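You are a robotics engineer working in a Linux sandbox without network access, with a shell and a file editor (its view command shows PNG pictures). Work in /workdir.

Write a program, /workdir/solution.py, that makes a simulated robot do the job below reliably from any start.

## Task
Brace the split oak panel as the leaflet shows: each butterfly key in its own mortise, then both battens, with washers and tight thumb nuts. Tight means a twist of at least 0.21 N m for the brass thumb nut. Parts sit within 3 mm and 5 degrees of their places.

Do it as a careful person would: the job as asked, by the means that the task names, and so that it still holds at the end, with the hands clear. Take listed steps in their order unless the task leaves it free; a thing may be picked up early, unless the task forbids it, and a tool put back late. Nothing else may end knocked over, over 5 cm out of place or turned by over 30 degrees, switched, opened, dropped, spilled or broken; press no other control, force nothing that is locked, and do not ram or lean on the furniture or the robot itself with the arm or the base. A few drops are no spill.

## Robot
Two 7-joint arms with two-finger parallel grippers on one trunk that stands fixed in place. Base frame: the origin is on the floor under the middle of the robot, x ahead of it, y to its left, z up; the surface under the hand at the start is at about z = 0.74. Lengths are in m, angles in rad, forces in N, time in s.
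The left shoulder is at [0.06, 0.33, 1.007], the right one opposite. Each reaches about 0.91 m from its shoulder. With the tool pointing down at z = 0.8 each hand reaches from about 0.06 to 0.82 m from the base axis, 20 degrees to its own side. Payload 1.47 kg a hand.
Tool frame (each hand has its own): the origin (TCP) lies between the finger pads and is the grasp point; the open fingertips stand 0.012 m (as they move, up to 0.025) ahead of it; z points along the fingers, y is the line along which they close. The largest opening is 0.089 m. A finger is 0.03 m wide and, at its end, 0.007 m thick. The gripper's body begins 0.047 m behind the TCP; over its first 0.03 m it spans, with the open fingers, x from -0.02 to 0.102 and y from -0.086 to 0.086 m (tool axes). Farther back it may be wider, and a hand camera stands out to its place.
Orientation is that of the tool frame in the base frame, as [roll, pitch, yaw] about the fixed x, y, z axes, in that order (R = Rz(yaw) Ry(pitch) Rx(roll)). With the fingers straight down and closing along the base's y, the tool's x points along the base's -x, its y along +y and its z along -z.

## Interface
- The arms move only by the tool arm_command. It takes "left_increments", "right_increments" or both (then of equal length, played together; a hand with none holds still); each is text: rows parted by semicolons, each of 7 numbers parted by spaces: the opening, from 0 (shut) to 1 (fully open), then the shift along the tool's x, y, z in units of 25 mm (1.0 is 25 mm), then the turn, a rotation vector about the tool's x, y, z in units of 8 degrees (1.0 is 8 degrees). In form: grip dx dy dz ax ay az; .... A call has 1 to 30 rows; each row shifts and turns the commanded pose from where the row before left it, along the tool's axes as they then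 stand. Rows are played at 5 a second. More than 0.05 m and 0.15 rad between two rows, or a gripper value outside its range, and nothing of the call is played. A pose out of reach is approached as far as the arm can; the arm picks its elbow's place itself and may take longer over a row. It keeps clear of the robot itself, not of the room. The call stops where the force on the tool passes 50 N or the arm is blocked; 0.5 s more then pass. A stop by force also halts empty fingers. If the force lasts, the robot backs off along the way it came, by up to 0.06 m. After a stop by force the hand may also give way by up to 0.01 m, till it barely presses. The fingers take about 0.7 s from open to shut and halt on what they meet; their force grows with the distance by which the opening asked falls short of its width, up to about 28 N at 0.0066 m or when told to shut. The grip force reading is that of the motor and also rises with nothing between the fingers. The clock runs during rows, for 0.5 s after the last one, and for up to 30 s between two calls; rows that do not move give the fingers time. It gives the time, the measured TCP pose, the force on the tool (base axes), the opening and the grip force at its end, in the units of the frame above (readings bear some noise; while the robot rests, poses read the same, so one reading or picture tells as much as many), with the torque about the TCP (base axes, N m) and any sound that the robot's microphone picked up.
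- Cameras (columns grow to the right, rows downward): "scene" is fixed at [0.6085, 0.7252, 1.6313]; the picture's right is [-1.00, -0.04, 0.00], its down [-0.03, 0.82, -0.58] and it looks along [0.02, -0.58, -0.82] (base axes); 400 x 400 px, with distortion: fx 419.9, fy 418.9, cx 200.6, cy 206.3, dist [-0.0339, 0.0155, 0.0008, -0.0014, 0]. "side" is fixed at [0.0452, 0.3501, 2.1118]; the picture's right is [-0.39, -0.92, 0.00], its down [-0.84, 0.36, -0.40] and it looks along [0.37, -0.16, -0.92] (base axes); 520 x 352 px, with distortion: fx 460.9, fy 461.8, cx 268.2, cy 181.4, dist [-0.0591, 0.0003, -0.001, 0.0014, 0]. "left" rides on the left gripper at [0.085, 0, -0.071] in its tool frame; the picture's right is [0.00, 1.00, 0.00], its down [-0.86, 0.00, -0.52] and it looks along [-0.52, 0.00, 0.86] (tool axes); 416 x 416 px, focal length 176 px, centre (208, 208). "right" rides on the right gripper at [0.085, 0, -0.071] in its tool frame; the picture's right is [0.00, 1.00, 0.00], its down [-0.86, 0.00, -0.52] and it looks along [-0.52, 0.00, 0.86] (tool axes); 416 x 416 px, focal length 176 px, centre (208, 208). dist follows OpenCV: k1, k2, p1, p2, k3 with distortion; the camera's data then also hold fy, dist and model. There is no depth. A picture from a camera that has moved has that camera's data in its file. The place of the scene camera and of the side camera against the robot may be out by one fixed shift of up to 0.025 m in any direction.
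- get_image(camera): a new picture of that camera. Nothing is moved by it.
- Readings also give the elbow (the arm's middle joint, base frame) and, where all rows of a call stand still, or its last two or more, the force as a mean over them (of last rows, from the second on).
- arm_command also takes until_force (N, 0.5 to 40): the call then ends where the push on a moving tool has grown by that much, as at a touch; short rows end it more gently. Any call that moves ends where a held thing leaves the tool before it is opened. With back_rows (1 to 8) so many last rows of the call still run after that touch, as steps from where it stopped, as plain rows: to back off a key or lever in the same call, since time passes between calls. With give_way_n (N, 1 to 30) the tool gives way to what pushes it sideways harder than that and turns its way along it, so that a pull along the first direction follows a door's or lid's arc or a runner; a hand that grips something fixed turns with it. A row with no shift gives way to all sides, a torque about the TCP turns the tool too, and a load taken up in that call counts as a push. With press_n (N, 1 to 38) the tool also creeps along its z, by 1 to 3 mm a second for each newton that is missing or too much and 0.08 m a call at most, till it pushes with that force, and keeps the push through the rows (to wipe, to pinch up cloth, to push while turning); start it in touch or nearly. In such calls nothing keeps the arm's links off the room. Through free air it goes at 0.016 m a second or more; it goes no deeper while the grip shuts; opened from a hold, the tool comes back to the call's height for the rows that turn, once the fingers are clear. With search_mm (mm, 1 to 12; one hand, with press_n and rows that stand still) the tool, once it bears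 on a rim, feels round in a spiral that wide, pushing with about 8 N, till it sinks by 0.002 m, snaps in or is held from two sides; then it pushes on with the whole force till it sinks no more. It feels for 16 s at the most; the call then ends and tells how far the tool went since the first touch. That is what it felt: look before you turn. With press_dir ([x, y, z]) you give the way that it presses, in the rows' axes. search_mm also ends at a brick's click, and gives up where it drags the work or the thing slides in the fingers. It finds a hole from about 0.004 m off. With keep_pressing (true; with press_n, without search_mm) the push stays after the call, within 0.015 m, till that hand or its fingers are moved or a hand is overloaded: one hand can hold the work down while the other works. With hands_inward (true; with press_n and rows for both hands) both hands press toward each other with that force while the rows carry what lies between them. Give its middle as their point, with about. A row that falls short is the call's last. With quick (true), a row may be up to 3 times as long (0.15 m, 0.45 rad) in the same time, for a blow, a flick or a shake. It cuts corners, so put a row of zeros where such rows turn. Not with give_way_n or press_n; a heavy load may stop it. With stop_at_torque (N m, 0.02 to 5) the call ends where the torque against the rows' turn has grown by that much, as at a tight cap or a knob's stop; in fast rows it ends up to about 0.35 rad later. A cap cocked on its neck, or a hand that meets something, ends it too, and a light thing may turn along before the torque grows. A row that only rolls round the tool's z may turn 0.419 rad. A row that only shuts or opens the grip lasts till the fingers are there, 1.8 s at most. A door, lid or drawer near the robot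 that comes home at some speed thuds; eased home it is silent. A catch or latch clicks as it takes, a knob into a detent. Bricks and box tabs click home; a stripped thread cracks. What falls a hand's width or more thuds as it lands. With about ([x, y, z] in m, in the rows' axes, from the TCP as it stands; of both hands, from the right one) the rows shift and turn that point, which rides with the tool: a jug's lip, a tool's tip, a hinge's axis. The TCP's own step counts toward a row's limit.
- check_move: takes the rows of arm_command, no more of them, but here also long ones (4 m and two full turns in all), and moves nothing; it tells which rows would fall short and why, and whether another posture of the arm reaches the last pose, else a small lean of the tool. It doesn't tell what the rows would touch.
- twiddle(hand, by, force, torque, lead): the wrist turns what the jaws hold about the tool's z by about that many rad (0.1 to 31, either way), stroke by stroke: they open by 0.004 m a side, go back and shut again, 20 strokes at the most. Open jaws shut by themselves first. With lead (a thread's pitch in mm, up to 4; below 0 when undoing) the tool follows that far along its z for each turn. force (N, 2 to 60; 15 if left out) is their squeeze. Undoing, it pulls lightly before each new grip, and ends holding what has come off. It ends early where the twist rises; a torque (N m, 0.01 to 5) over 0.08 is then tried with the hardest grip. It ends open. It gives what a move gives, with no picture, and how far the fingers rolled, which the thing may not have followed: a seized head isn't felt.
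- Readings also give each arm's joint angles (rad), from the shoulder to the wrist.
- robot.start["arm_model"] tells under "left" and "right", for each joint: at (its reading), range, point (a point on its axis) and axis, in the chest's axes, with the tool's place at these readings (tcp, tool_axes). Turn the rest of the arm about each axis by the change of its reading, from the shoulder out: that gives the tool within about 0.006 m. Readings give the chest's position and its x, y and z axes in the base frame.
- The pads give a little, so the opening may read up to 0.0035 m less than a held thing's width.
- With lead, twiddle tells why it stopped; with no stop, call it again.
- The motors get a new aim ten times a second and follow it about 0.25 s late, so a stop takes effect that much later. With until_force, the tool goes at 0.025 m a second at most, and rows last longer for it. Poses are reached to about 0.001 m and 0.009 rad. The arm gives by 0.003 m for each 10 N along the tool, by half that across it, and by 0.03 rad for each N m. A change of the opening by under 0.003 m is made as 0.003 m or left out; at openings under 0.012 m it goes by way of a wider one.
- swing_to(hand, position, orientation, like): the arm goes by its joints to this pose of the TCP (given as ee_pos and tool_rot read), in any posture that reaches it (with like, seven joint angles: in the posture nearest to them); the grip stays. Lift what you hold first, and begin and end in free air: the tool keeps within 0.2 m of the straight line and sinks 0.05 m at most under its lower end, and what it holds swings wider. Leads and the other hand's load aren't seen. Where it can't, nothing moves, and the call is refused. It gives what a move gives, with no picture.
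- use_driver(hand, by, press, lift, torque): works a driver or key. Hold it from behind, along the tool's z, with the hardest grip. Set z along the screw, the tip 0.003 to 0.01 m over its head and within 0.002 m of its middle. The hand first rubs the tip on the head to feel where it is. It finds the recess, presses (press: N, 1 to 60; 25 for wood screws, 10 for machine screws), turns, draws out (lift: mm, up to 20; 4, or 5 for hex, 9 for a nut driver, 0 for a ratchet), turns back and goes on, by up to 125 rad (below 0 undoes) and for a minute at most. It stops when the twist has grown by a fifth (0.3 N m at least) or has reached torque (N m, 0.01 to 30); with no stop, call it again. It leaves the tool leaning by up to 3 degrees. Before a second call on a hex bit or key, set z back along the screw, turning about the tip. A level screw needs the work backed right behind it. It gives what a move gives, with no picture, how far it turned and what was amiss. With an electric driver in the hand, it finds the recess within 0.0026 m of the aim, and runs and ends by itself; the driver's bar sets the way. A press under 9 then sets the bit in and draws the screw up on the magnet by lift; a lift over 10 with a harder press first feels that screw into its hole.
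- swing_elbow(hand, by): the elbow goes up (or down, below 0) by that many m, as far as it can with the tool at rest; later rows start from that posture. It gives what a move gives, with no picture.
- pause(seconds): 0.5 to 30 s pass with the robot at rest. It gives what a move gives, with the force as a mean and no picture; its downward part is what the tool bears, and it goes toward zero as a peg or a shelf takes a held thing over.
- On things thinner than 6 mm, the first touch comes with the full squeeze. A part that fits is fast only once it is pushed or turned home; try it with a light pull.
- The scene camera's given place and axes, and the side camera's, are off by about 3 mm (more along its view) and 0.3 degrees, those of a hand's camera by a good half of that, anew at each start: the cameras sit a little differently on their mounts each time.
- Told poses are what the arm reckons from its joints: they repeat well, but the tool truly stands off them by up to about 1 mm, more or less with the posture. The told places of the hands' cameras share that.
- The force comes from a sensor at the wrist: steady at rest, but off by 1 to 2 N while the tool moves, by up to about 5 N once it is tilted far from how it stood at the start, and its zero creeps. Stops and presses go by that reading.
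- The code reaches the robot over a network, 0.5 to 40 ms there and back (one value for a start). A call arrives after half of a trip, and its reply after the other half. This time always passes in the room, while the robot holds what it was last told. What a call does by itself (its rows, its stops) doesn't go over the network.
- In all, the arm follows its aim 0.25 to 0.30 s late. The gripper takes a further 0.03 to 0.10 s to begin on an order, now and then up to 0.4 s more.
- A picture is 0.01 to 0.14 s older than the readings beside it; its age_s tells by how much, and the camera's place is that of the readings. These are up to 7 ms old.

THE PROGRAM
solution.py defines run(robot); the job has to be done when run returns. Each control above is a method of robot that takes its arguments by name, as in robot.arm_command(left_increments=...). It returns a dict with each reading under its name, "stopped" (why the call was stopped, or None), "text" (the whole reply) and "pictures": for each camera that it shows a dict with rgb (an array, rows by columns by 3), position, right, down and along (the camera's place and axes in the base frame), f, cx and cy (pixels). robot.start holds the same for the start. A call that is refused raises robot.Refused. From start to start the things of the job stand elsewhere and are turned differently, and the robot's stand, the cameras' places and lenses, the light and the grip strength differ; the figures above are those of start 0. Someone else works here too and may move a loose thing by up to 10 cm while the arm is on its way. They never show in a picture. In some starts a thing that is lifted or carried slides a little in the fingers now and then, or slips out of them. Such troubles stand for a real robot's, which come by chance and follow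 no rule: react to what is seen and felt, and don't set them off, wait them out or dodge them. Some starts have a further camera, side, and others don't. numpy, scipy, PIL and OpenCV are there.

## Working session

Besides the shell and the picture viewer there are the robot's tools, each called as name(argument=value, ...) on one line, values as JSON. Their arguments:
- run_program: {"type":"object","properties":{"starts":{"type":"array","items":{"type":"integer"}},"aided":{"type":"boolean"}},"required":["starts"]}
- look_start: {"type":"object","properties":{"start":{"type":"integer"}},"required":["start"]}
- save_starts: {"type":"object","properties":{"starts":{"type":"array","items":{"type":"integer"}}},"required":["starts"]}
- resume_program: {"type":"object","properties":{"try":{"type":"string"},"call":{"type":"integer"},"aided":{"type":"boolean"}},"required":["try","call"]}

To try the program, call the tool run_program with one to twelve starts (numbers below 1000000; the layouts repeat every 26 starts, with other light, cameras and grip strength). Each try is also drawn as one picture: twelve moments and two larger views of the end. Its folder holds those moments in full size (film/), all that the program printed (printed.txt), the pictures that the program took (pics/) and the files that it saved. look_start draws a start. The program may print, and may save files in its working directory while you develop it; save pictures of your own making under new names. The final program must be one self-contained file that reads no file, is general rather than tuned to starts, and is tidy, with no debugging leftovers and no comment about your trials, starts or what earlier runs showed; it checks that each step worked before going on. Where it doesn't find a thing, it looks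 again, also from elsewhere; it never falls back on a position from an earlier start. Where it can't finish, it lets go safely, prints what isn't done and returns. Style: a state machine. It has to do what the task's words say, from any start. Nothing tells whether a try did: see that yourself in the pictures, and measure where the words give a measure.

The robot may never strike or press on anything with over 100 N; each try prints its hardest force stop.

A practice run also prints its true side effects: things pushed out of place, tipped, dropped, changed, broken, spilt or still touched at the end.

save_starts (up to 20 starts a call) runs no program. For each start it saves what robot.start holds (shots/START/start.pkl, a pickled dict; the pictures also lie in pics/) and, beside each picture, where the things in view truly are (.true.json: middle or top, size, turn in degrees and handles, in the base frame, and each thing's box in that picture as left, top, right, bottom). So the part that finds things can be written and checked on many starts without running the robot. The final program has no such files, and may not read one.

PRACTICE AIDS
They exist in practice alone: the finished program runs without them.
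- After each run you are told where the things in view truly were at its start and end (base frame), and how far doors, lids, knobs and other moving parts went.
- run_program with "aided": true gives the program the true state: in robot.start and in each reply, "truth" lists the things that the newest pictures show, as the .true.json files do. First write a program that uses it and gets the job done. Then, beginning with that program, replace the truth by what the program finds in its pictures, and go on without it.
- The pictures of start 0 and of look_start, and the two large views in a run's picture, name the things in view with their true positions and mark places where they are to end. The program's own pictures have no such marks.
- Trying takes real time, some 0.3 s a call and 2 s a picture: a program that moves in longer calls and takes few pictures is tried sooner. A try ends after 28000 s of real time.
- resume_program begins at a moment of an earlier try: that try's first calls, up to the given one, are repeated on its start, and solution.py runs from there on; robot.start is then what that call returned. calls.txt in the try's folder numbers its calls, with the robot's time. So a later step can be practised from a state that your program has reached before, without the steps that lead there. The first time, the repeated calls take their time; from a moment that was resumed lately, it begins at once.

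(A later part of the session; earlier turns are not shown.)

```bash
cd /workdir && ls && wc -l src/*.py && cat dev/build.sh && cat src/a_head.py
```

```text
bak
dev
pics
runs
shots
solution.py
src
start0
v
  200 src/a_head.py
  212 src/b_view.py
  108 src/c_panel.py
  142 src/d_parts.py
  248 src/e_hands.py
  358 src/f_plan.py
  191 src/f_search.py
  549 src/g_job.py
 2008 total
#!/bin/bash
# build.sh [extra files...] : concatenates src into solution.py (and dev/sol.py for offline tests)
cd /workdir; python3 - "$@" <<'P'
import glob,sys
s='\n\n'.join(open(f).read().strip('\n')+'\n' for f in sorted(glob.glob('src/*.py')))
open('dev/sol.py','w').write(s)
for f in sys.argv[1:]: s+='\n\n'+open(f).read()
open('solution.py','w').write(s)
compile(s,'solution.py','exec')
P
"""Brace the split oak panel: butterfly keys, battens, washers, thumb nuts.

Lengths are in metres and angles in radians. A pose is a 4 x 4 matrix. A part's own frame has
its origin in the middle of the part's underside, z up and x along its length.
"""
import copy
import math
from dataclasses import dataclass, replace
from enum import Enum, auto
from functools import cached_property, lru_cache
from itertools import islice, product

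import cv2
import numpy as np
from scipy.ndimage import gaussian_filter
from scipy.spatial.transform import Rotation

# --------------------------------------------------------------------------- the kit

TABLE_Z = 0.74
PANEL_SIZE = (0.200, 0.340)         # across and along the split
PANEL_HEIGHT = 0.030                # its top over the table
CRADLE_MARGIN = 0.013               # the mat and the corner blocks round the panel
MAT_HEIGHT, BLOCK_HEIGHT, BLOCK_LENGTH = 0.004, 0.015, 0.047
STUD_HEIGHT = 0.038
STUD_X, STUD_Y = 0.068, 0.085
MORTISE_DEPTH = 0.009
MORTISE_PLAY = np.array([0.0010, 0.0013, 0.0010])
NUT_LEAD_IN = 0.006                 # a nut slides this far down its stud before the thread takes
THREAD_PITCH_MM = 1.0
TIGHT = 0.21                        # N m
LEAFLET_WIDTH, LEAFLET_DEPTH, LEAFLET_HEIGHT = 0.418, 0.20, 0.27
LEAFLET_LEAN = 0.152                # its ridge stands this far behind its front edge


@dataclass(frozen=True)
class Shape:
    name: str
    kind: str
    length: float
    width: float
    height: float
    bevel: float
    waist: float = 0.0
    bore: float = 0.0
    collar: float = 0.0             # the height of the narrow neck under a nut's head

    @property
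    def round(self):
        return self.kind in ("washer", "nut")

    @property
    def middle(self):
        return np.array([0.0, 0.0, self.height / 2])


KEYS = (Shape("extra large key", "key", 0.075, 0.0305, 0.022, 0.0012, waist=0.0128),
        Shape("medium key", "key", 0.053, 0.0240, 0.022, 0.0012, waist=0.0106),
        Shape("large key", "key", 0.064, 0.0273, 0.022, 0.0012, waist=0.0117),
        Shape("small key", "key", 0.042, 0.0207, 0.022, 0.0012, waist=0.0091))
MORTISE_Y = dict(zip(KEYS, (-0.138, -0.030, 0.028, 0.138)))
BATTEN = Shape("batten", "batten", 0.190, 0.026, 0.018, 0.0008, bore=0.0075)
WASHER = Shape("washer", "washer", 0.024, 0.024, 0.008, 0.0006, bore=0.007)
NUT = Shape("thumb nut", "nut", 0.028, 0.028, 0.016, 0.0010, bore=0.006, collar=0.0045)
COLLAR_WIDTH = 0.0185


# --------------------------------------------------------------------------- geometry

UP = np.array([0.0, 0.0, 1.0])


def pose(position=(0.0, 0.0, 0.0), turn=(0.0, 0.0, 0.0)):
    result = np.eye(4)
    result[:3, :3] = cv2.Rodrigues(np.array(turn, float))[0]
    result[:3, 3] = position
    return result


def flat(x, y, z, yaw=0.0):
    return pose((x, y, z), (0.0, 0.0, yaw))


def raised(frame, by):
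    return flat(0.0, 0.0, by) @ frame


def apply(frame, points):
    return points @ frame[:3, :3].T + frame[:3, 3]


def heading(frame):
    return math.atan2(frame[1, 0], frame[0, 0])


def wrap(angle, period=2 * math.pi):
    return (angle + period / 2) % period - period / 2


def unit(vectors):
    return vectors / (np.linalg.norm(vectors, axis=-1, keepdims=True) + 1e-12)


def angle_between(a, b):
    return math.atan2(np.linalg.norm(np.cross(a, b)), np.dot(a, b))


def distance(a, b):
    """How far apart two points are as seen from above."""
    return math.hypot(a[0] - b[0], a[1] - b[1])


def ramp(values, low, high):
    return np.clip((values - low) / (high - low), 0.0, 1.0)


def at_height(points, z):
    return np.column_stack([points, np.full(len(points), z)])


def rectangle(length, width):
    return np.array([[-1, -1], [1, -1], [1, 1], [-1, 1]]) * [length / 2, width / 2]


def bow_tie(length, width, waist):
    return np.array([[-length, -width], [0, -waist], [length, -width],
                     [length, width], [0, waist], [-length, width]]) / 2


def circle(diameter, corners=32):
    angles = np.arange(corners) * 2 * math.pi / corners
    return np.column_stack([np.cos(angles), np.sin(angles)]) * diameter / 2


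def outline(shape):
    """The part's outline from above, counter-clockwise."""
    if shape.round:
        return circle(shape.length)
    if shape.kind == "key":
        return bow_tie(shape.length, shape.width, shape.waist)
    return rectangle(shape.length, shape.width)


def bores(shape):
    """The middles of the part's holes."""
    return {"key": [], "batten": [(-STUD_X, 0.0), (STUD_X, 0.0)]}.get(shape.kind, [(0.0, 0.0)])


def mortise(key):
    return bow_tie(*(np.array([key.length, key.width, key.waist]) + MORTISE_PLAY)) + [0.0, MORTISE_Y[key]]


def along_edges(polygon, z, spacing, margin=0.0):
    """Points on a polygon's sides, and the side's outward normal at each."""
    points, normals = [], []
    for a, b in zip(polygon, np.roll(polygon, -1, axis=0)):
        length = np.linalg.norm(b - a)
        count = max(1, round((length - 2 * margin) / spacing))
        shares = (margin + (np.arange(count) + 0.5) / count * (length - 2 * margin)) / length
        points.append(a + shares[:, None] * (b - a))
        normals.append(np.tile([b[1] - a[1], a[0] - b[0]], (count, 1)) / length)
    return at_height(np.concatenate(points), z), at_height(np.concatenate(normals), 0.0)


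def box_corners(x, y, z):
    return np.array([[a, b, c] for a in x for b in y for c in z])


# --------------------------------------------------------------------------- the robot's build

SHOULDER = {"left": np.array([0.06, 0.33, 1.007]), "right": np.array([0.06, -0.33, 1.007])}
SIDE = {"left": 1, "right": -1}
UPPER_ARM, FOREARM, FOREARM_KINK = 0.298, 0.351, 0.222      # the forearm's axis dips under its line by this angle
WRIST_BACK, WRIST_OFFSET = 0.247, 0.076     # the wrist's centre behind the TCP and beside its axis
WRIST_NEAREST, WRIST_REACH = 0.21, 0.632    # from the shoulder, short of a folded and of a stretched arm
LEAST_BEND = 0.35                           # a straighter wrist is apt to flip over
MAX_OPENING = 0.089
FINGER_HALF_WIDTH = 0.0155
FINGER_PIECES = (((0.000, 0.007), (0.017, 0.008)),      # at both ends: how far behind the tip, and how thick
                 ((0.017, 0.012), (0.045, 0.018)),
                 ((0.045, 0.018), (0.070, 0.044)))


def fingertip(opening):
    """How far the fingertips stand ahead of the TCP: they swing on 55 mm links."""
    sine = (opening / 2 - 0.0085) / 0.055
    return 0.0254 - 0.055 * (1 - math.sqrt(1 - sine * sine))


def finger_blocks(opening):
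    """Convex pieces of both fingers and their links, as corner points in the tool frame."""
    tip, inner = fingertip(opening), opening / 2
    width = (-FINGER_HALF_WIDTH, FINGER_HALF_WIDTH)
    return [np.vstack([box_corners(width, (side * inner, side * (inner + thickness)), (tip - back,))
                       for back, thickness in piece]) for side in (-1, 1) for piece in FINGER_PIECES]


BODY_BLOCKS = [box_corners((-0.028, 0.035), (-0.046, 0.046), (-0.047, -0.085)),     # palm
               box_corners((-0.060, 0.045), (-0.050, 0.050), (-0.085, -0.300)),     # wrist
               box_corners((0.060, 0.115), (-0.022, 0.022), (-0.047, -0.100))]      # camera
```

```bash
cd /workdir && cat src/e_hands.py
```

```text
# --------------------------------------------------------------------------- the arms

FINGERS_DOWN = np.diag([-1.0, 1.0, -1.0, 1.0])
WRIST_TURN_LIMIT = 2.6
REST_POSTURE = [-0.55, -0.38, 0.0, 2.19, 0.0, 1.33, -0.6]       # the elbow up and no joint near a stop
ROW_SHIFT, ROW_TURN = 0.025, math.radians(8)        # the units of a row


class Setback(Exception):
    """A step did not work out; the job looks again and carries on from what it finds."""


def tool_pose(position, yaw, tilt=0.0):
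    """Fingers down, the camera's side facing yaw + pi; a tilt about the closing line raises the camera."""
    return flat(*position, yaw) @ FINGERS_DOWN @ pose(turn=(0.0, tilt, 0.0))


def yaw_and_lean(tool):
    """Split an orientation into a turn about the vertical and, after it, a lean about a level axis."""
    axis = np.cross([0.0, 0.0, -1.0], tool[:3, 2])
    lean = unit(axis) * math.atan2(np.linalg.norm(axis), -tool[2, 2])
    return heading(pose(turn=-lean) @ tool @ FINGERS_DOWN), lean


def wrist(hand, tool):
    """The wrist's distance from the shoulder, and the last joint's turn from the middle of its range."""
    x, y, z = (tool[:3, 3] - SHOULDER[hand]) @ tool[:3, :3]
    return math.hypot(z - WRIST_BACK, math.hypot(x, y) - WRIST_OFFSET), math.atan2(y, x)


def wrist_bend(hand, tool):
    """How far the tool points below the forearm's axis, with the elbow up."""
    way, axis = tool[:3, 3] - SHOULDER[hand], tool[:3, 2]
    centre = way - WRIST_BACK * axis - WRIST_OFFSET * unit(way - (way @ axis) * axis)
    span, outward = np.linalg.norm(centre), math.hypot(*centre[:2])
    cosine = (span ** 2 + FOREARM ** 2 - UPPER_ARM ** 2) / (2 * span * FOREARM)
    dip = math.atan2(-centre[2], outward) + math.acos(min(cosine, 1.0)) + FOREARM_KINK
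    return math.asin(np.clip(-math.sin(dip) * (axis[:2] @ centre[:2]) / outward - math.cos(dip) * axis[2], -1, 1))


def strain(hand, tool):
    """Nothing for a pose that suits the arm; else about how far it is from one."""
    span = wrist(hand, tool)[0]
    return (max(span - WRIST_REACH + 0.01, WRIST_NEAREST - span, 0.0)
            + 0.04 * max(LEAST_BEND - wrist_bend(hand, tool), 0.0))


def in_reach(hand, tool, slack=0.0):
    span, turn = wrist(hand, tool)
    return WRIST_NEAREST - 0.04 < span < WRIST_REACH + slack and abs(turn) < WRIST_TURN_LIMIT + 10 * slack


def bearing(hand, point):
    return math.atan2(point[1] - SHOULDER[hand][1], point[0] - SHOULDER[hand][0])


def between(hand, start, goal, shift=0.04, turn=0.13, start_turn=None):
    """Poses on the straight way from start to goal; the wrist goes round the way its joint allows."""
    (yaw0, lean0), (yaw1, lean1) = yaw_and_lean(start), yaw_and_lean(goal)
    start_turn = wrist(hand, start)[1] if start_turn is None else start_turn
    expected = wrist(hand, goal)[1] - start_turn + bearing(hand, goal[:3, 3]) - bearing(hand, start[:3, 3])
    swing = wrap(yaw1 - yaw0)
    if abs(swing) > 0.25:
        swing = expected + wrap(swing - expected)
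    way = goal[:3, 3] - start[:3, 3]
    count = max(1, math.ceil(max(np.linalg.norm(way) / shift, math.hypot(swing, np.linalg.norm(lean1 - lean0)) / turn)))
    return [pose(start[:3, 3] + way * share, lean0 + (lean1 - lean0) * share) @ flat(0, 0, 0, yaw0 + swing * share)
            @ FINGERS_DOWN for share in np.arange(1, count + 1) / count]


def through(hand, start, goals, start_turn, shift=0.04):
    """Poses on the way from start through these goals; the wrist's turn at the start is known from its reading."""
    poses = [start]
    for goal in goals:
        turn = wrist(hand, poses[-1])[1]
        start_turn += wrap(turn - start_turn)
        poses += between(hand, poses[-1], goal, shift, start_turn=start_turn)
        start_turn = wrist(hand, goal)[1]
    return poses[1:]


class Hand:
    """One arm with its gripper and camera."""

    def __init__(self, robot, name, readings):
        self.robot, self.name, self.readings = robot, name, readings
        self.grip = min(1.0, self.opening / MAX_OPENING)
        self.mount, self.cast = CAMERA_MOUNT, 0.0
        self.rest = tool_pose(SHOULDER[name] + [0.30, SIDE[name] * 0.21, 0.04], math.pi)
        self.held_width = 0.0
        self.held = None            # the part between the fingers, with its frame in the tool's
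        self.stalled = False        # whether the arm has fallen short of a pose since it was last at rest

    def read(self, what):
        return np.array(self.readings[f"{self.name}_{what}"], float)

    @property
    def tool(self):
        return pose(self.read("ee_pos"), Rotation.from_euler("xyz", self.read("tool_rot")).as_rotvec())

    @property
    def opening(self):
        return float(self.read("grip_width"))

    @property
    def turn(self):
        return SIDE[self.name] * self.read("joint angles")[6]

    @property
    def wound_up(self):
        """As the arm works its elbow drifts sideways and its wrist may flip, which brings joints near their stops."""
        angles = self.read("joint angles")
        return self.stalled or abs(angles[2]) > 1.2 or abs(angles[4]) > 1.5

    @property
    def twist(self):
        return float(self.read("wrist_torque")[2])

    @property
    def holding(self):
        return self.held is not None and abs(self.opening - self.held_width) < 0.003

    def call(self, control, **arguments):
        try:
            reply = getattr(self.robot, control)(**arguments)
        except self.robot.Refused as refusal:
            raise Setback(f"{control} was refused: {refusal}") from refusal
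        self.readings.update(reply)
        return reply

    def look(self):
        picture = self.call("get_image", camera=self.name)["pictures"][self.name]
        return View(picture, self.tool, self.opening, self.mount, self.cast)

    def play(self, steps, **options):
        """Play steps (shift and turn in the tool's axes); why the arm stopped early, or None."""
        for first in range(0, len(steps), 30):
            rows = [[self.grip, *np.divide(step[:3], ROW_SHIFT), *np.divide(step[3:], ROW_TURN)]
                    for step in steps[first:first + 30]]
            text = ";".join(" ".join(f"{value:.5f}" for value in row) for row in rows)
            stopped = self.call("arm_command", **{f"{self.name}_increments": text}, **options)["stopped"]
            if stopped:
                return stopped
        return None

    def steps_through(self, goals):
        here, turn, steps = self.tool, self.turn, []
        for goal in goals:
            for there in between(self.name, here, goal, start_turn=turn):
                step = np.linalg.inv(here) @ there
                steps.append(np.r_[step[:3, 3], Rotation.from_matrix(step[:3, :3]).as_rotvec()])
                here = there
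            turn = None
        return steps

    def miss(self, goal):
        error = np.linalg.inv(self.tool) @ goal
        return np.linalg.norm(error[:3, 3]), Rotation.from_matrix(error[:3, :3]).magnitude()

    def go(self, *goals, opening=None):
        """Move through free air by way of these poses."""
        if opening is not None:
            self.grip = min(1.0, opening / MAX_OPENING)
        stopped = self.play(self.steps_through(goals) + [np.zeros(6)])
        for _ in range(2):
            if not stopped and 0.005 < self.miss(goals[-1])[0] < 0.05:
                stopped = self.play(self.steps_through(goals[-1:]) + [np.zeros(6)])
        gap, angle = self.miss(goals[-1])
        if stopped or gap > 0.008 or angle > 0.05:
            self.stalled |= not stopped
            self.check_hold()
            raise Setback(f"the {self.name} hand did not get where it was sent ({stopped or 'out of reach'})")

    def swing_to_rest(self):
        self.call("swing_to", hand=self.name, position=self.rest[:3, 3].tolist(),
                  orientation=Rotation.from_matrix(self.rest[:3, :3]).as_euler("xyz").tolist(), like=REST_POSTURE)
        self.stalled = False

    def raise_elbow(self):
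        _, lift, swivel, _, _, bend, _ = self.read("joint angles")
        if abs(math.sin(lift) * math.sin(swivel)) > 0.2 and bend > LEAST_BEND:
            self.call("swing_elbow", hand=self.name, by=0.2)

    def settle(self, goal, within=0.0003, tries=4):
        """Go to a pose close by and nudge till the tool stands over it; the joints move in small jumps."""
        self.go(goal)
        for _ in range(tries):
            tool = self.tool
            error, twist = goal[:3, 3] - tool[:3, 3], Rotation.from_matrix(goal[:3, :3] @ tool[:3, :3].T).as_rotvec()
            if np.linalg.norm(error[:2]) < within and abs(error[2]) < 0.001 and abs(twist[2]) < 0.007:
                break
            self.play([0.6 * np.r_[error @ tool[:3, :3], twist @ tool[:3, :3]]])

    def feel(self, rise, force, shift=0.004):
        """Move straight up or down till something pushes back; whether something did."""
        return self.feel_to(raised(self.tool, rise), force, shift)

    def feel_to(self, goal, force, shift=0.004):
        way = (np.linalg.inv(self.tool) @ goal)[:3, 3]
        count = max(1, math.ceil(np.linalg.norm(way) / shift))
        step = np.r_[way / count, 0.0, 0.0, 0.0]
        touched = self.play([step] * count, until_force=force) is not None
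        self.check_hold()
        return touched

    def check_hold(self):
        if self.held and not self.holding:
            raise Setback(f"the {self.held.shape.name} slipped from the {self.name} hand")

    def press(self, force, way=(0.0, 0.0, 0.0), **options):
        """Push straight down with this force, sliding along a way if one is given."""
        axes, count = self.tool[:3, :3], 4 + math.ceil(np.linalg.norm(way) / 0.004)
        return self.play([np.r_[np.divide(way, count) @ axes, np.zeros(3)]] * count, press_n=force,
                         press_dir=[round(float(v), 4) for v in -axes[2]], **options)

    def roll(self, angle, **options):
        """Turn about the tool's own axis, clockwise as seen from above; why the arm stopped early, or None."""
        count = math.ceil(abs(angle) / 0.41)
        return self.play([np.r_[np.zeros(5), angle / count]] * count, **options) if abs(angle) > 0.05 else None

    def twist_up_to(self, twist):
        """Turn clockwise bit by bit; whether the wrist, at rest, comes to read this twist."""
        for _ in range(40):
            self.play([np.r_[np.zeros(5), 0.015]])
            if self.twist >= twist:
                return True
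        return False

    def open_to(self, opening):
        self.grip = min(1.0, opening / MAX_OPENING)
        self.play([np.zeros(6)])


def overhead(hand, spot, height):
    """A pose whose camera looks down on a spot of the table from this height, with the fingers out of the way."""
    above = flat(*SHOULDER[hand][:2], TABLE_Z + height, bearing(hand, spot))
    far, tools = min(distance(spot, SHOULDER[hand]), 0.82), []
    for tilt, outward in ((0.54, 0.0), (0.4, 0.0), (0.27, 0.0), (0.15, 0.0), (0.0, 0.03), (0.0, 0.08), (0.0, 0.13)):
        tool = tool_pose((0.0, 0.0, 0.0), math.pi, tilt)
        tools.append(above @ pose([far + outward, 0.0, 0.0] - (tool @ CAMERA_MOUNT)[:3, 3]) @ tool)
    return min(tools, key=lambda tool: strain(hand, tool))


def close_up(hand, spot, height, turn):
    """A pose that shows a spot slantwise from close by, leaning about it as far as the arm's reach asks."""
    return min((flat(*spot[:2], TABLE_Z + 0.02, bearing(hand, spot)) @ pose(turn=(0.0, -lean, 0.0))
                @ tool_pose((0.0, 0.0, height - 0.02), math.pi + turn)
                for lean in (0.0, 0.2, -0.2, 0.4, -0.4, 0.6, 0.8)), key=lambda tool: strain(hand, tool))
```

```bash
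cd /workdir && cat src/f_plan.py
```

```text
# --------------------------------------------------------------------------- room to move

WORK_AREA = Grid.around((0.60, 0.10), 0.50, 0.80, 0.002)
MARGINS = (0.002, 0.004, 0.008, 0.014)


def filled(blocks, spacing):
    """Points all through six-sided blocks, each given by its eight corners."""
    clouds = []
    for block in blocks:
        cloud = block.reshape(2, 2, 2, 3)
        for axis in range(3):
            low, high = np.take(cloud, 0, axis), np.take(cloud, 1, axis)
            count = 1 + math.ceil(np.linalg.norm(high - low, axis=-1).max() / spacing)
            cloud = np.linspace(low, high, count, axis=axis)
        clouds.append(cloud.reshape(-1, 3))
    return np.vstack(clouds)


@lru_cache(maxsize=1024)
def finger_points(opening):
    blocks = finger_blocks(opening)
    return np.vstack([filled(blocks[::3], 0.004), filled(blocks, 0.008)])


@lru_cache(maxsize=None)
def part_points(shape):
    half_x, half_y = shape.length / 2, shape.width / 2
    return filled([box_corners((-half_x, half_x), (-half_y, half_y), (0.0, shape.height))], 0.008)


BODY_POINTS = filled(BODY_BLOCKS, 0.02)


class Relief:
    """How high things stand over each cell of the work area."""

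    def __init__(self, panel, leaflet, parts, bare):
        self.bare, self.grown = bare, {}
        self.wall = None if leaflet is None else leaflet @ flat(LEAFLET_DEPTH + 0.005, 0.0, 0.0)    # right behind it
        mat = rectangle(*np.add(PANEL_SIZE, 2 * CRADLE_MARGIN))
        block = rectangle(BLOCK_LENGTH, BLOCK_LENGTH)
        tops = [(mat, MAT_HEIGHT - PANEL_HEIGHT)]
        tops += [(block + corner - np.sign(corner) * BLOCK_LENGTH / 2, BLOCK_HEIGHT - PANEL_HEIGHT) for corner in mat]
        tops += [(rectangle(*PANEL_SIZE), 0.0)] + [(mortise(key), -MORTISE_DEPTH) for key in KEYS]
        things = [apply(stud, at_height(circle(0.007), 0.0)) for stud in studs(panel)]
        things += [apply(part.frame, at_height(outline(part.shape), part.shape.height)) if part.tilt < 0.01
                   else at_height(part.footprint, part.corners()[:, 2].max()) for part in parts]
        heights = np.full((WORK_AREA.rows, WORK_AREA.columns), TABLE_Z, np.float32)
        for top in [apply(panel, at_height(*top)) for top in tops] + sorted(things, key=lambda top: top[0, 2]):
            WORK_AREA.paint([top], top[0, 2], heights)
        self.tent = np.zeros_like(heights)
        if leaflet is not None:
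            x, y, _ = np.moveaxis(apply(np.linalg.inv(leaflet), WORK_AREA.points(TABLE_Z)), -1, 0)
            slope = ramp(x, -0.006, LEAFLET_LEAN - 0.006) * LEAFLET_HEIGHT * (np.abs(y) < LEAFLET_WIDTH / 2 + 0.005)
            self.tent = np.float32(slope + 0.02 * (x > LEAFLET_DEPTH + 0.005))      # with the foot of the wall
        self.heights = np.maximum(heights, TABLE_Z + self.tent)
        self.floor = cv2.erode(self.heights, np.ones((3, 3)))

    def over(self, points, margin):
        """How far each point is above the highest thing within the margin round it."""
        if margin not in self.grown:
            size = 2 * round(margin / WORK_AREA.cell) + 1
            self.grown[margin] = cv2.dilate(self.heights, cv2.getStructuringElement(cv2.MORPH_ELLIPSE, (size, size)))
        return points[:, 2] - WORK_AREA.values(self.grown[margin], points)

    def off_wall(self, points):
        """How far the nearest of these points is from the wall."""
        return math.inf if self.wall is None else np.min((self.wall[:3, 3] - points) @ self.wall[:3, 0])

    def touches(self, tool, opening, margin=MARGINS[0]):
        """Whether the gripper at this pose comes within the margin of something; its body keeps farther off."""
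        for points, aside, above in ((finger_points(round(opening, 3)), margin, 0.0),
                                     (BODY_POINTS, 2 * margin + 0.004, 0.006)):
            points = apply(tool, points)
            if self.over(points, aside).min() < above or self.off_wall(points) < aside:
                return True
        return False

    def crowding(self, tool, opening):
        """The cost of the things round the gripper at this pose; endless where it would touch one."""
        cost = next((price for margin, price in zip(MARGINS, (math.inf, 0.5, 0.15, 0.04))
                     if self.touches(tool, opening, margin)), 0.0)
        fingers = apply(tool, finger_points(round(opening, 3)))
        low = fingers[fingers[:, 2] < TABLE_Z + 0.02]
        return cost + (0.5 * np.mean(1 - WORK_AREA.values(self.bare, low)) if len(low) else 0.0)

    def headroom(self, tool, points):
        """How far the tool has to rise for these points of it to pass well over everything."""
        places = apply(tool, points)
        foreign = TABLE_Z + 0.02 * (1 - WORK_AREA.values(self.bare, places)) - places[:, 2]
        return 0.015 + max(-self.over(places, 0.02).min(), foreign.max())

    def route(self, hand, goal, opening):
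        """Poses that take a hand up, across and down to the goal, no higher than they need to be."""
        points = [finger_points(round(width, 3)) for width in (hand.opening, opening)] + [BODY_POINTS]
        if hand.held:
            points.append(apply(hand.held.frame, part_points(hand.held.shape)))
        points, start, routes = np.vstack(points), hand.tool, []
        straight = between(hand.name, start, goal, 0.01, start_turn=hand.turn)
        detours = [(back, [flat(-back, 0.0, 0.0) @ straight[len(straight) // 2]]) for back in (0.0, 0.07, 0.14, 0.22)]
        for back in (0.05, 0.10, 0.17):         # draw back, turn in the open and go in again
            line = max(start[0, 3], goal[0, 3]) - back
            detours.append((2 * back, [flat(min(line - end[0, 3], 0.0), 0.0, 0.0) @ end for end in (start, goal)]))
        for price, vias in detours:
            path = [start, *through(hand.name, start, [*vias, goal], hand.turn, 0.025 if hand.held else 0.04)]
            level = max(tool[2, 3] + self.headroom(tool, points) for tool in path)
            path = [raised(tool, max(level - tool[2, 3], 0.0)) for tool in path]
            price += 100 * max(0.015 - min(self.off_wall(apply(tool, points)) for tool in path), 0.0)
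            routes.append((price + 6 * level + 20 * max(strain(hand.name, tool) for tool in path), path))
        return min(routes, key=lambda route: route[0])[1] + [goal]

    def free_spots(self, radius):
        """Places on the bare table with this much room round them."""
        free = (self.bare > 0.5) & (self.heights < TABLE_Z + 0.001)
        return WORK_AREA.points(TABLE_Z)[::10, ::10][WORK_AREA.depths(free)[::10, ::10] > radius]


# --------------------------------------------------------------------------- grips

TILTS = (0.0, 0.07, -0.07, 0.14, -0.14, 0.21, 0.3, -0.25, 0.4, -0.45, 0.5, 0.6, 0.7, 0.8, 0.9, 1.0)
FITTING_TILT = 0.15         # a part is fitted with the tool at least this upright
MAX_ROLL = 0.8
SKEWS = ((0.0, 0.0), (0.25, 0.0), (-0.25, 0.0), (0.0, 0.12), (0.0, -0.12), (0.0, 0.24), (0.0, -0.24))   # yaw, roll
PAD_SPOTS = (0.0, 0.007, -0.007, 0.0125, -0.0125)       # where a part may lie across the pads' width
PAD_DEPTH, PAD_RIM = 0.008, 0.0015                      # and how far in from their tips, at the most and the least
TIP_CLEARANCE = 0.0012
RELEASE = 0.010             # how much the fingers open to let go
HOVER = 0.05


@dataclass(frozen=True)
class Hold:
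    """A line through a part along which the fingers can close, in the part's frame."""
    point: tuple
    axis: tuple
    width: float
    tip: float = 0.0        # if the part can be fitted while held so: the height of the fingers' lowest corner

    def squared(self, part, tool):
        """The part's frame in the tool's, once the pads have squared it up between them."""
        held = np.linalg.inv(tool) @ part.frame
        point, axis = apply(held, np.array(self.point)), held[:3, :3] @ self.axis
        return pose(point * [1, 0, 1], np.cross(axis, [0, 1, 0])) @ pose(-point) @ held


def holds(shape):
    faces = [Hold((0.0, 0.0, shape.height / 2), (0, 0, sign), shape.height) for sign in (1, -1)]
    if shape.round:
        z, tip = (0.0055, TIP_CLEARANCE) if shape is WASHER else (0.0095, 0.003)
        return [Hold((0.0, 0.0, z), (x, y, 0), shape.width, tip) for x, y in circle(2.0, 24)] + faces
    if shape is BATTEN:
        return [hold for x in (0.0, -0.02, 0.02, -0.045, 0.045) for sign in (1, -1) for hold in (
            Hold((x, 0.0, 0.011), (0, sign, 0), shape.width, 0.005 * (abs(x) < 0.03)),
            Hold((x, 0.0, shape.height / 2), (0, 0, sign), shape.height))]
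    across = shape.waist + (shape.width - shape.waist) * FINGER_HALF_WIDTH / (shape.length / 2)
    return [hold for sign in (1, -1) for hold in (Hold((0.0, 0.0, 0.014), (sign, 0, 0), shape.length, 0.012),
                                                  Hold((0.0, 0.0, 0.014), (0, sign, 0), across))] + faces


def same_ways(shape, frame):
    """The frames in which a part looks just as it does in this one."""
    turns = np.radians(np.arange(0, 360, 15 if shape.round else 180))
    return [frame @ flat(0.0, 0.0, 0.0, turn) for turn in turns]


def backed_off(tool, by):
    """The tool drawn back from between what it grips: upward, but in the plane of its pads."""
    return pose(by * unit(UP - tool[2, 1] * tool[:3, 1])) @ tool


def posture_cost(name, tool):
    """Endless out of reach; else it grows toward the limits of the arm."""
    if not (in_reach(name, tool) and in_reach(name, raised(tool, HOVER), slack=0.006)):
        return math.inf
    span, turn = wrist(name, tool)
    return (0.15 * float(ramp(span, WRIST_REACH - 0.03, WRIST_REACH))
            + 0.6 * float(ramp(wrist_bend(name, tool), LEAST_BEND, 0.0))
            + 0.03 * abs(turn) + 0.2 * max(abs(turn) - 2.0, 0.0))


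def best_landing(name, held, frames, relief, opening):
    """The cheapest of these frames to set a part down in, held so in the tool's frame: (cost, frame)."""
    best = (math.inf, None)
    for frame in frames:
        tool = frame @ np.linalg.inv(held)
        cost = posture_cost(name, tool)
        if cost < best[0]:
            best = min(best, (cost + relief.crowding(tool, opening), frame), key=lambda option: option[0])
    return best


def righting(shape, held):
    """How to lean the tool so that a held part comes to stand as near upright as it can.

    Returns the cost of the work that is then left, and the lean in the tool's axes.
    """
    options = []
    for up in (held[:3, 2], -held[:3, 2])[:1 if shape.collar else 2]:
        axis, angle = unit(np.cross(up, -UP) + [0.0, 1e-9, 0.0]), angle_between(up, -UP)
        limit = 1 / max(abs(axis[0]) / MAX_ROLL, axis[1] / max(TILTS), axis[1] / min(TILTS))
        topples = math.atan2(COLLAR_WIDTH if shape.collar else shape.width, shape.height) - 0.15
        quarters = 0 if angle - limit < topples else 1 if angle - limit < math.pi / 2 + 0.3 else 2
        wanted = angle - quarters * math.pi / 2
        options.append((3 * quarters + 2 * max(wanted - limit, 0.0), axis * min(wanted, limit)))
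    return min(options, key=lambda option: option[0])


@dataclass
class Grip:
    cost: float
    hand: str = None
    hold: Hold = None
    tool: np.ndarray = None
    opening: float = 0.0    # of the fingers as they go down round the part
    place: object = None    # where the part goes straight to; without one it is first set down in easy reach


class GripPlanner:
    """Looks for the cheapest way to pick a part up: for one of its places if it can go there at once."""

    def __init__(self, part, relief, places, panel, failed):
        self.part, self.relief, self.places, self.panel, self.failed = part, relief, places, panel, failed
        self.corners = part.corners()
        self.best = Grip(math.inf)

    def plan(self, names):
        ways = []
        for hold, (yaw, roll) in product(holds(self.part.shape), SKEWS):
            x, y, z = self.part.frame[:3, :3] @ hold.axis
            slope = math.asin(np.clip(z, -1, 1)) + roll
            if abs(slope) <= MAX_ROLL and not (yaw and self.part.shape.kind != "key"):
                line = flat(0, 0, 0, math.atan2(y, x) - math.pi / 2 + yaw) @ pose(turn=(slope, 0.0, 0.0))
                cost = abs(slope) + abs(yaw) + abs(roll) * (1.5 + 20 * hold.width) + 4 * abs(hold.point[0])
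                fits = hold.tip and not (yaw or roll) and self.part.tilt < 0.01
                ways += [(cost + abs(tilt), hold, line, tilt, True) for tilt in TILTS
                         if fits and abs(tilt) < FITTING_TILT]
                ways += [(cost + abs(tilt) + 1.0, hold, line, tilt, False) for tilt in TILTS]
        for cost, hold, line, tilt, direct in sorted(ways, key=lambda way: way[0]):
            if cost >= self.best.cost:
                break
            tool = line @ tool_pose((0.0, 0.0, 0.0), 0.0, tilt)
            if not direct:
                cost += righting(self.part.shape, hold.squared(self.part, tool))[0]
            for name in names:
                if cost < self.best.cost:
                    self.weigh(cost, name, hold, tool, direct)
        return self.best if self.best.hand else None

    def placings(self, hold, tool, opening, direct):
        """Poses of a tool, turned like this one, that have the hold's line between the pads, with their costs."""
        point = apply(self.part.frame, np.array(hold.point))
        reach = min((finger_points(round(width, 3)) @ tool[2, :3]).min() for width in (opening, hold.width))
        lowest = self.corners[:, 2].min() + (hold.tip if direct else TIP_CLEARANCE)
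        aside, _, ahead = np.abs((self.part.frame[:3, :3] @ hold.axis) @ tool[:3, :3]) * hold.width / 2
        for spot, rise in [(0.0, 0.0)] if direct else product(PAD_SPOTS, (0.0, 0.003, 0.006)):
            rim = pose(point) @ tool @ pose((-spot, 0.0, -fingertip(hold.width)))
            depth = min((lowest - reach - rim[2, 3]) / tool[2, 2], PAD_DEPTH + ahead) - rise
            if direct or (depth - ahead >= PAD_RIM and abs(spot) + aside <= FINGER_HALF_WIDTH - PAD_RIM):
                cost = 0.0 if direct else 20 * abs(spot) + 60 * (PAD_DEPTH + ahead - depth)
                yield cost, rim @ pose((0.0, 0.0, depth))

    def weigh(self, cost, name, hold, turned_tool, direct):
        extent = 2 * np.abs((self.corners - apply(self.part.frame, np.array(hold.point))) @ turned_tool[:3, 1]).max()
        for play, price in ((0.018, 0.0), (0.011, 0.2), (0.006, 0.7)):
            opening = min(extent + play, MAX_OPENING)
            for extra, tool in self.placings(hold, turned_tool, opening, direct):
                total = cost + price + extra + 20 * max(extent + 0.006 - MAX_OPENING, 0.0)
                if total < self.best.cost:
                    total += posture_cost(name, tool) + sum(alike(tool, other) for other in self.failed)
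                if total >= self.best.cost or any(self.relief.touches(*stage) for stage in (
                        (tool, opening), (tool, hold.width), (backed_off(tool, 0.02), opening))):
                    continue
                onward, place = self.best_place(name, hold, tool) if direct else (0.0, None)
                total += self.relief.crowding(tool, opening) + onward
                if total < self.best.cost:
                    self.best = Grip(total, name, hold, tool, opening, place)

    def best_place(self, name, hold, tool):
        held = hold.squared(self.part, tool)
        options = [(best_landing(name, held, same_ways(place.shape, self.panel @ place.seat), self.relief,
                                 hold.width + RELEASE)[0] + place.price(name, self.panel), place)
                   for place in self.places]
        return min(options, key=lambda option: option[0], default=(math.inf, None))


def alike(tool, other):
    return distance(tool[:3, 3], other[:3, 3]) < 0.015 and np.trace(tool[:3, :3].T @ other[:3, :3]) > 2.9


def drags(part, relief, failed):
    """Ways to slide a part under the tips of the shut fingers, into the most room first: (cost, hand, tool, way)."""
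    points, middle = apply(part.frame, part_edges(part.shape).points), apply(part.frame, part.shape.middle)
    halves = np.array([part.shape.length, part.shape.width, part.shape.height]) / 2
    top = middle + UP / np.max(np.abs(part.frame[2, :3]) / halves)
    base = points[:, 2].min()
    level = (np.abs(relief.heights - base) < 0.003) & ((relief.bare > 0.5) | (base > TABLE_Z + 0.003))
    room = WORK_AREA.depths(level)
    ways = []
    for way in at_height(np.vstack([circle(2 * length, 24) for length in (0.025, 0.045, 0.07)]), 0.0):
        swept = points + np.linspace(0.1 * way, way, 10)[:, None]
        snags = np.mean(WORK_AREA.values(relief.floor, swept) > swept[..., 2] + 0.002)
        cramped = ramp(WORK_AREA.values(room, points + way), 0.025, 0.0).mean()
        ways.append((60 * snags + 2 * cramped + 3 * np.linalg.norm(way) + 4 * unit(middle)[:2] @ way[:2], way))
    tools = []
    for yaw, tilt in product(np.radians(np.arange(0, 360, 15)), (0.0, 0.3, 0.6, 0.9)):
        tool = tool_pose((0.0, 0.0, 0.0), yaw, tilt)
        tips = apply(tool, finger_points(0.0))
        tool = pose(top - tips[tips[:, 2] < tips[:, 2].min() + 1e-4].mean(axis=0)) @ tool
        tools += [(tilt + posture_cost(name, tool) + sum(alike(tool, other) for other in failed), name, tool)
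                  for name in SIDE if not relief.touches(tool, 0.0)]
    tools = sorted((each for each in tools if each[0] < math.inf), key=lambda each: each[0])
    for cost, way in sorted(ways, key=lambda each: each[0]):
        for price, name, tool in tools:
            stages = [pose(share * way) @ tool for share in (0.25, 0.5, 0.75, 1.0)]
            if all(in_reach(name, stage) and not relief.touches(stage, 0.0) for stage in stages):
                yield cost + price, name, tool, way
                break


# --------------------------------------------------------------------------- the leaflet's steps

@dataclass(eq=False)
class Place:
    """Where a part belongs, in the panel's frame."""
    name: str
    shape: Shape
    seat: np.ndarray        # the part's frame once it is home
    entry: float            # its height over the seat when it first meets the mortise's rim or the stud
    slide: float = 0.0      # its height over the seat when it has been pushed as far as it goes
    done: bool = False

    def price(self, name, panel):
        """A nut has to be turned with the tool upright, which takes more reach than setting it on."""
        if self.shape is not NUT:
            return 0.0
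        x, y, z = (panel @ self.seat)[:3, 3]
        return posture_cost(name, tool_pose((x, y, z + 0.03), bearing(name, (x, y)) + math.pi))

    def has(self, part, panel):
        """Whether this part sits here, as far down as a push would take it."""
        there = np.linalg.inv(panel @ self.seat) @ part.frame
        askew = 0.0 if part.shape.round else abs(wrap(heading(there), math.pi))
        return (part.shape is self.shape and part.tilt < 0.25 and askew < 0.06
                and math.hypot(*there[:2, 3]) < 0.004 and -0.004 < there[2, 3] < self.slide + 0.003)


def leaflet_steps():
    sides = {"first": -1, "second": 1}
    corners = {f"{end} stud of the {side} batten": (sx * STUD_X, sy * STUD_Y)
               for side, sy in sides.items() for end, sx in (("far", 1), ("near", -1))}
    on_washer = BATTEN.height + WASHER.height
    return [[Place(key.name, key, flat(0.0, MORTISE_Y[key], -MORTISE_DEPTH), MORTISE_DEPTH) for key in KEYS],
            [Place(f"{side} batten", BATTEN, flat(0.0, sy * STUD_Y, 0.0), STUD_HEIGHT) for side, sy in sides.items()],
            [Place(f"washer on the {name}", WASHER, flat(*xy, BATTEN.height), STUD_HEIGHT - BATTEN.height)
             for name, xy in corners.items()],
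            [Place(f"thumb nut on the {name}", NUT, flat(*xy, on_washer), STUD_HEIGHT - on_washer,
                   STUD_HEIGHT - on_washer - NUT_LEAD_IN) for name, xy in corners.items()]]
```

```bash
cd /workdir && sed -n 1,290p src/g_job.py
```

```text
# --------------------------------------------------------------------------- the job

class State(Enum):
    LOCATE = auto()         # find the panel and the leaflet
    CALIBRATE = auto()      # measure the panel and the hand cameras against each other
    SURVEY = auto()         # find the loose parts
    CHOOSE = auto()         # settle on the next part and the grip for it
    SEARCH = auto()         # look round for a part that is not where it should be
    INSPECT = auto()        # see from close by whether it lies at a likely spot, and how
    DRAG = auto()           # draw it out of a spot where the fingers cannot get round it
    PICK = auto()
    SET_DOWN = auto()       # lay the part where it can be gripped afresh
    FIT = auto()
    THREAD = auto()
    TIGHTEN = auto()
    CHECK = auto()
    RECOVER = auto()
    FINISH = auto()
    DONE = auto()


FAMILIES = ((KEYS, 0.002), ((BATTEN,), 0.003), ((WASHER,), 0.002), ((NUT,), 0.002))     # with the cell to search by
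SURVEY_SPOTS = {"left": ((0.15, -0.08), (0.15, 0.10), (0.22, 0.29), (0.04, 0.30), (-0.18, 0.28), (-0.19, 0.0)),
                "right": ((0.21, -0.28), (0.03, -0.29), (-0.18, -0.24))}     # from the panel's middle
LEAST_MATCH, LEAST_INSPECTED, LEAST_BETWEEN_FINGERS, LEAST_SEATED = 0.45, 0.25, 0.2, 0.4     # scores that count
MAX_SETBACKS, MAX_PICKS, MAX_SEARCH_ROUNDS = 25, 70, 4
STROKE, MAX_STROKES = 4.5, 14
DRAG_FORCE = 5.0
TWIST = 0.27                    # N m: what a nut is tightened with
PROOF_TWIST = TIGHT + 0.025     # and what it then has to stand


class Job:
    def __init__(self, robot):
        self.robot = robot
        readings = dict(robot.start)
        self.hands = {name: Hand(robot, name, readings) for name in SIDE}
        self.hand = self.hands["right"]     # the hand at work; the other waits at its side
        self.panel = self.leaflet = self.palette = None
        self.bare = np.zeros((WORK_AREA.rows, WORK_AREA.columns), np.float32)
        self.steps = leaflet_steps()
        self.loose = []                     # the parts that lie about
        self.strangers = []                 # things that look like parts but belong to other work
        self.part = self.grip = self.place = None
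        self.sought = self.last_seen = None
        self.leads, self.failed_grips = [], []
        self.setbacks = self.picks = self.search_rounds = self.fit_tries = 0

    def run(self, state=State.LOCATE):
        while state is not State.DONE:
            try:
                state = getattr(self, state.name.lower())()
            except Setback as setback:
                print(f"{state.name.lower()}: {setback}")
                self.setbacks += 1
                state = (State.DONE if state is State.FINISH else
                         State.FINISH if self.setbacks > MAX_SETBACKS else State.RECOVER)

    # ----------------------------------------------------------------------- what is known

    @property
    def places(self):
        return [place for step in self.steps for place in step]

    @property
    def fitted(self):
        return [Part(place.shape, self.panel @ place.seat) for place in self.places if place.done]

    @property
    def open_mortises(self):
        return [place.shape for place in self.steps[0] if not place.done]

    @property
    def next_places(self):
        """The open places of the leaflet's first unfinished step."""
        for step in self.steps:
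            if not all(place.done for place in step):
                return [place for place in step if not place.done]
        return []

    def missing(self, shape):
        return (sum(place.shape is shape and not place.done for place in self.places)
                - sum(part.shape is shape for part in self.loose))

    def relief(self, but=None):
        parts = [part for part in self.loose if part is not but] + self.fitted
        return Relief(self.panel, self.leaflet, parts, self.bare)

    def table_only(self, view):
        bodies = [panel_corners(self.panel), panel_corners(self.panel, CRADLE_MARGIN)[4:]]
        bodies += [part.corners() for part in self.fitted]
        return view.without(bodies + ([] if self.leaflet is None else [leaflet_corners(self.leaflet)]))

    def silhouettes(self, views, shape):
        """Rates poses of a part in these views, leaving out the known things of its colour."""
        bodies = [part.corners(0.001) for part in self.loose + self.fitted + self.strangers
                  if part.shape.kind == shape.kind]
        if shape is NUT:
            bodies += [apply(stud, box_corners((-0.003, 0.003), (-0.003, 0.003), (0.001, -0.012)))
                       for stud in studs(self.panel)]
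        if self.leaflet is not None:
            bodies.append(leaflet_corners(self.leaflet))
        return Silhouettes([view.without(bodies) for view in views], shape, self.palette)

    def shows(self, views, part):
        return Silhouettes(views, part.shape, self.palette).rate(part.frame[None], 0.002)[0]

    # ----------------------------------------------------------------------- moving about

    def travel(self, goal, opening=None):
        width = self.hand.opening if opening is None else opening
        self.hand.go(*self.relief().route(self.hand, goal, width), opening=opening)
        self.hand.raise_elbow()
        self.hand.check_hold()

    def park(self):
        """Take the hand to its side, and the arm back to its rest posture even if it cannot go straight there."""
        try:
            self.travel(self.hand.rest)
        except Setback:
            if not self.hand.wound_up:
                raise
        self.hand.swing_to_rest()

    def use(self, name):
        """Work with this hand from now on."""
        if self.hand.name != name or self.hand.wound_up:
            self.park()
        self.hand = self.hands[name]

    def use_nearest(self, spot):
        self.use(min(SIDE, key=lambda name: distance(spot, SHOULDER[name]) - 0.06 * (name == self.hand.name)))

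    def look_from(self, *tools):
        """Pictures from those of these poses that are in reach once they are raised clear of everything."""
        relief, gripper = self.relief(), np.vstack([finger_points(MAX_OPENING), BODY_POINTS])
        views = []
        for tool in tools:
            tool = raised(tool, max(relief.headroom(tool, gripper), 0.0))
            if in_reach(self.hand.name, tool, slack=0.01):
                self.travel(tool, MAX_OPENING)
                views.append(self.hand.look())
        return views

    def look_down(self, spot, height):
        return self.look_from(overhead(self.hand.name, spot, height))

    def look_all_round(self, aside):
        views = []
        for name in sorted(SIDE, key=lambda name: name != self.hand.name):
            self.use(name)
            views += self.look_from(*(overhead(name, self.panel[:2, 3] + spot + aside, 0.26)
                                      for spot in SURVEY_SPOTS[name]))
        return views

    # ----------------------------------------------------------------------- getting one's bearings

    def locate(self):
        if self.setbacks == 0:
            views = [View(self.robot.start["pictures"][name], hand.tool, hand.opening)
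                     for name, hand in self.hands.items()]
        else:
            views = []
            for name, hand in self.hands.items():
                hand.swing_to_rest()
                hand.go(overhead(name, (0.45 + 0.05 * (self.setbacks % 3), 0.1 + 0.1 * SIDE[name]), 0.42))
                views.append(hand.look())
                hand.go(hand.rest)
        for hand in self.hands.values():
            hand.swing_to_rest()
        panel = next((panel for panel in map(find_panel, views) if panel is not None), None)
        if panel is None:
            raise Setback("the panel is not to be seen")
        self.panel, self.leaflet = panel, find_leaflet(views, panel)
        return State.CALIBRATE

    def calibrate(self):
        for name in ("right", "left"):
            self.use(name)
            away = self.panel[:2, 3] - SHOULDER[name][:2]
            spot = SHOULDER[name][:2] + unit(away) * min(np.linalg.norm(away), 0.62)
            views = self.look_from(*(tool_pose((*spot, self.panel[2, 3] + 0.15), bearing(name, spot) + math.pi + turn)
                                     for turn in (-1.3, 0.0, 1.3)), overhead(name, spot, 0.25))
            result = calibrate(views, self.panel, self.open_mortises) if len(views) > 2 else None
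            if result is None:
                raise Setback(f"the {name} camera's pictures of the panel do not agree")
            self.hand.mount, self.panel = result
            self.hand.cast = oak_tint(views, self.panel)
        return State.SURVEY

    def survey(self):
        views = self.look_all_round(0.0)
        leaflet = find_leaflet(views, self.panel)
        self.leaflet = self.leaflet if leaflet is None else leaflet
        views = [self.table_only(view) for view in views]
        self.bare = bare_table(views, self.panel, WORK_AREA)
        found = [part for shapes, cell in FAMILIES
                 for part in match(views, shapes, Grid.around(self.panel[:2, 3] + [0.03, 0.0], 0.39, 0.48, cell))]
        for part in sorted(found, key=lambda part: -part.score):
            if part.score < LEAST_MATCH or any(overlap(part, other) for other in self.loose + self.strangers):
                continue
            around = at_height(circle(0.06) + part.position, TABLE_Z)
            on_this_table = not part.shape.round or np.mean(WORK_AREA.values(self.bare, around)) > 0.25
            if on_this_table and self.missing(part.shape) > 0:
                self.loose.append(part)
            elif part.shape.round:
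                self.strangers.append(part)
        self.palette = Palette()
        for view in views:
            self.palette.learn(view, self.loose)
        return State.CHOOSE

    # ----------------------------------------------------------------------- finding a part again

    def search(self):
        """Gather the likeliest spots: first round where the part was last seen, then all over the table."""
        if self.leads:
            return State.INSPECT
        self.search_rounds += 1
        if self.search_rounds > MAX_SEARCH_ROUNDS:
            print(f"the {self.sought.name} is not to be found")
            return State.FINISH
        if self.last_seen is not None and self.search_rounds == 1:
            self.use_nearest(self.last_seen)
            outward = unit(self.last_seen - SHOULDER[self.hand.name][:2])
            views = self.look_from(*(overhead(self.hand.name, self.last_seen + by * outward, 0.28)
                                     for by in (0.0, -0.09)))
            grid = Grid.around(self.last_seen, 0.25, 0.25, 0.003)
        else:
            views = self.look_all_round(circle(0.08, 3)[self.search_rounds % 3] - [0.03, 0.0])
            grid = Grid.around(self.panel[:2, 3], 0.45, 0.58, 0.003)
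        if views:
            self.leads = self.silhouettes(views, self.sought).spots(self.relief(), grid)[:3]
        return State.SEARCH

    def inspect(self):
        spot = self.leads.pop(0)
        self.use_nearest(spot)
        name, height = self.hand.name, 0.16 if self.sought is BATTEN else 0.11
        turns = np.array([-2.2, -0.75, 0.75, 2.2]) * math.copysign(1, -self.hand.turn)
        views = self.look_from(overhead(name, spot, 0.19), *(close_up(name, spot, height, turn) for turn in turns))
        relief, half, found = self.relief(), 0.025 + self.sought.length / 4, []
        for shape in {place.shape for place in self.next_places if len(views) > 1}:
            silhouettes = self.silhouettes(views, shape)
            found += [silhouettes.search(near, relief)
                      for near in silhouettes.spots(relief, Grid.around(spot, half, half, 0.002))[:2]]
        part = max(found, key=lambda part: part.score, default=None)
        if part is None or part.score < LEAST_INSPECTED:
            return State.SEARCH
        self.leads, self.search_rounds = [], 0
        if self.missing(part.shape) <= 0:       # this one has been moved too
            self.loose = [other for other in self.loose if other.shape is not part.shape]
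        self.place = next((place for place in self.next_places if place.has(part, self.panel)), None)
        if self.place is None:
            self.loose.append(part)
        elif part.shape is NUT:
            return State.THREAD
        else:
            self.place.done = True
        return State.CHOOSE

    # ----------------------------------------------------------------------- fetching a part

    def plan_grip(self, part, names=tuple(SIDE), but=None):
        places = [place for place in self.next_places if place.shape is part.shape]
        return GripPlanner(part, self.relief(but=but or part), places, self.panel, self.failed_grips).plan(names)

    def choose(self):
        if not self.next_places or self.picks >= MAX_PICKS:
            return State.FINISH
        wanted = [place.shape for place in self.next_places]
        self.sought = next((shape for shape in wanted if self.missing(shape) > 0), None)
        if self.sought:
            return State.SEARCH
        options = [(self.plan_grip(part), part) for part in self.loose if part.shape in wanted]
        options = [(grip.cost + 0.3 * (grip.hand != self.hand.name) - 20 * part.inspected, grip, part)
                   for grip, part in options if grip]
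        if options:
            _, self.grip, self.part = min(options, key=lambda option: option[0])
            return State.PICK
        self.part = max((part for part in self.loose if part.shape in wanted), key=lambda part: part.inspected)
        if self.part.inspected:
            return State.DRAG
        self.take_up()
        self.leads = [self.last_seen]
        return State.CHOOSE

    def take_up(self):
        """From here on the part counts as missing, unless it is seen in its place or laid down again."""
        self.loose.remove(self.part)
```

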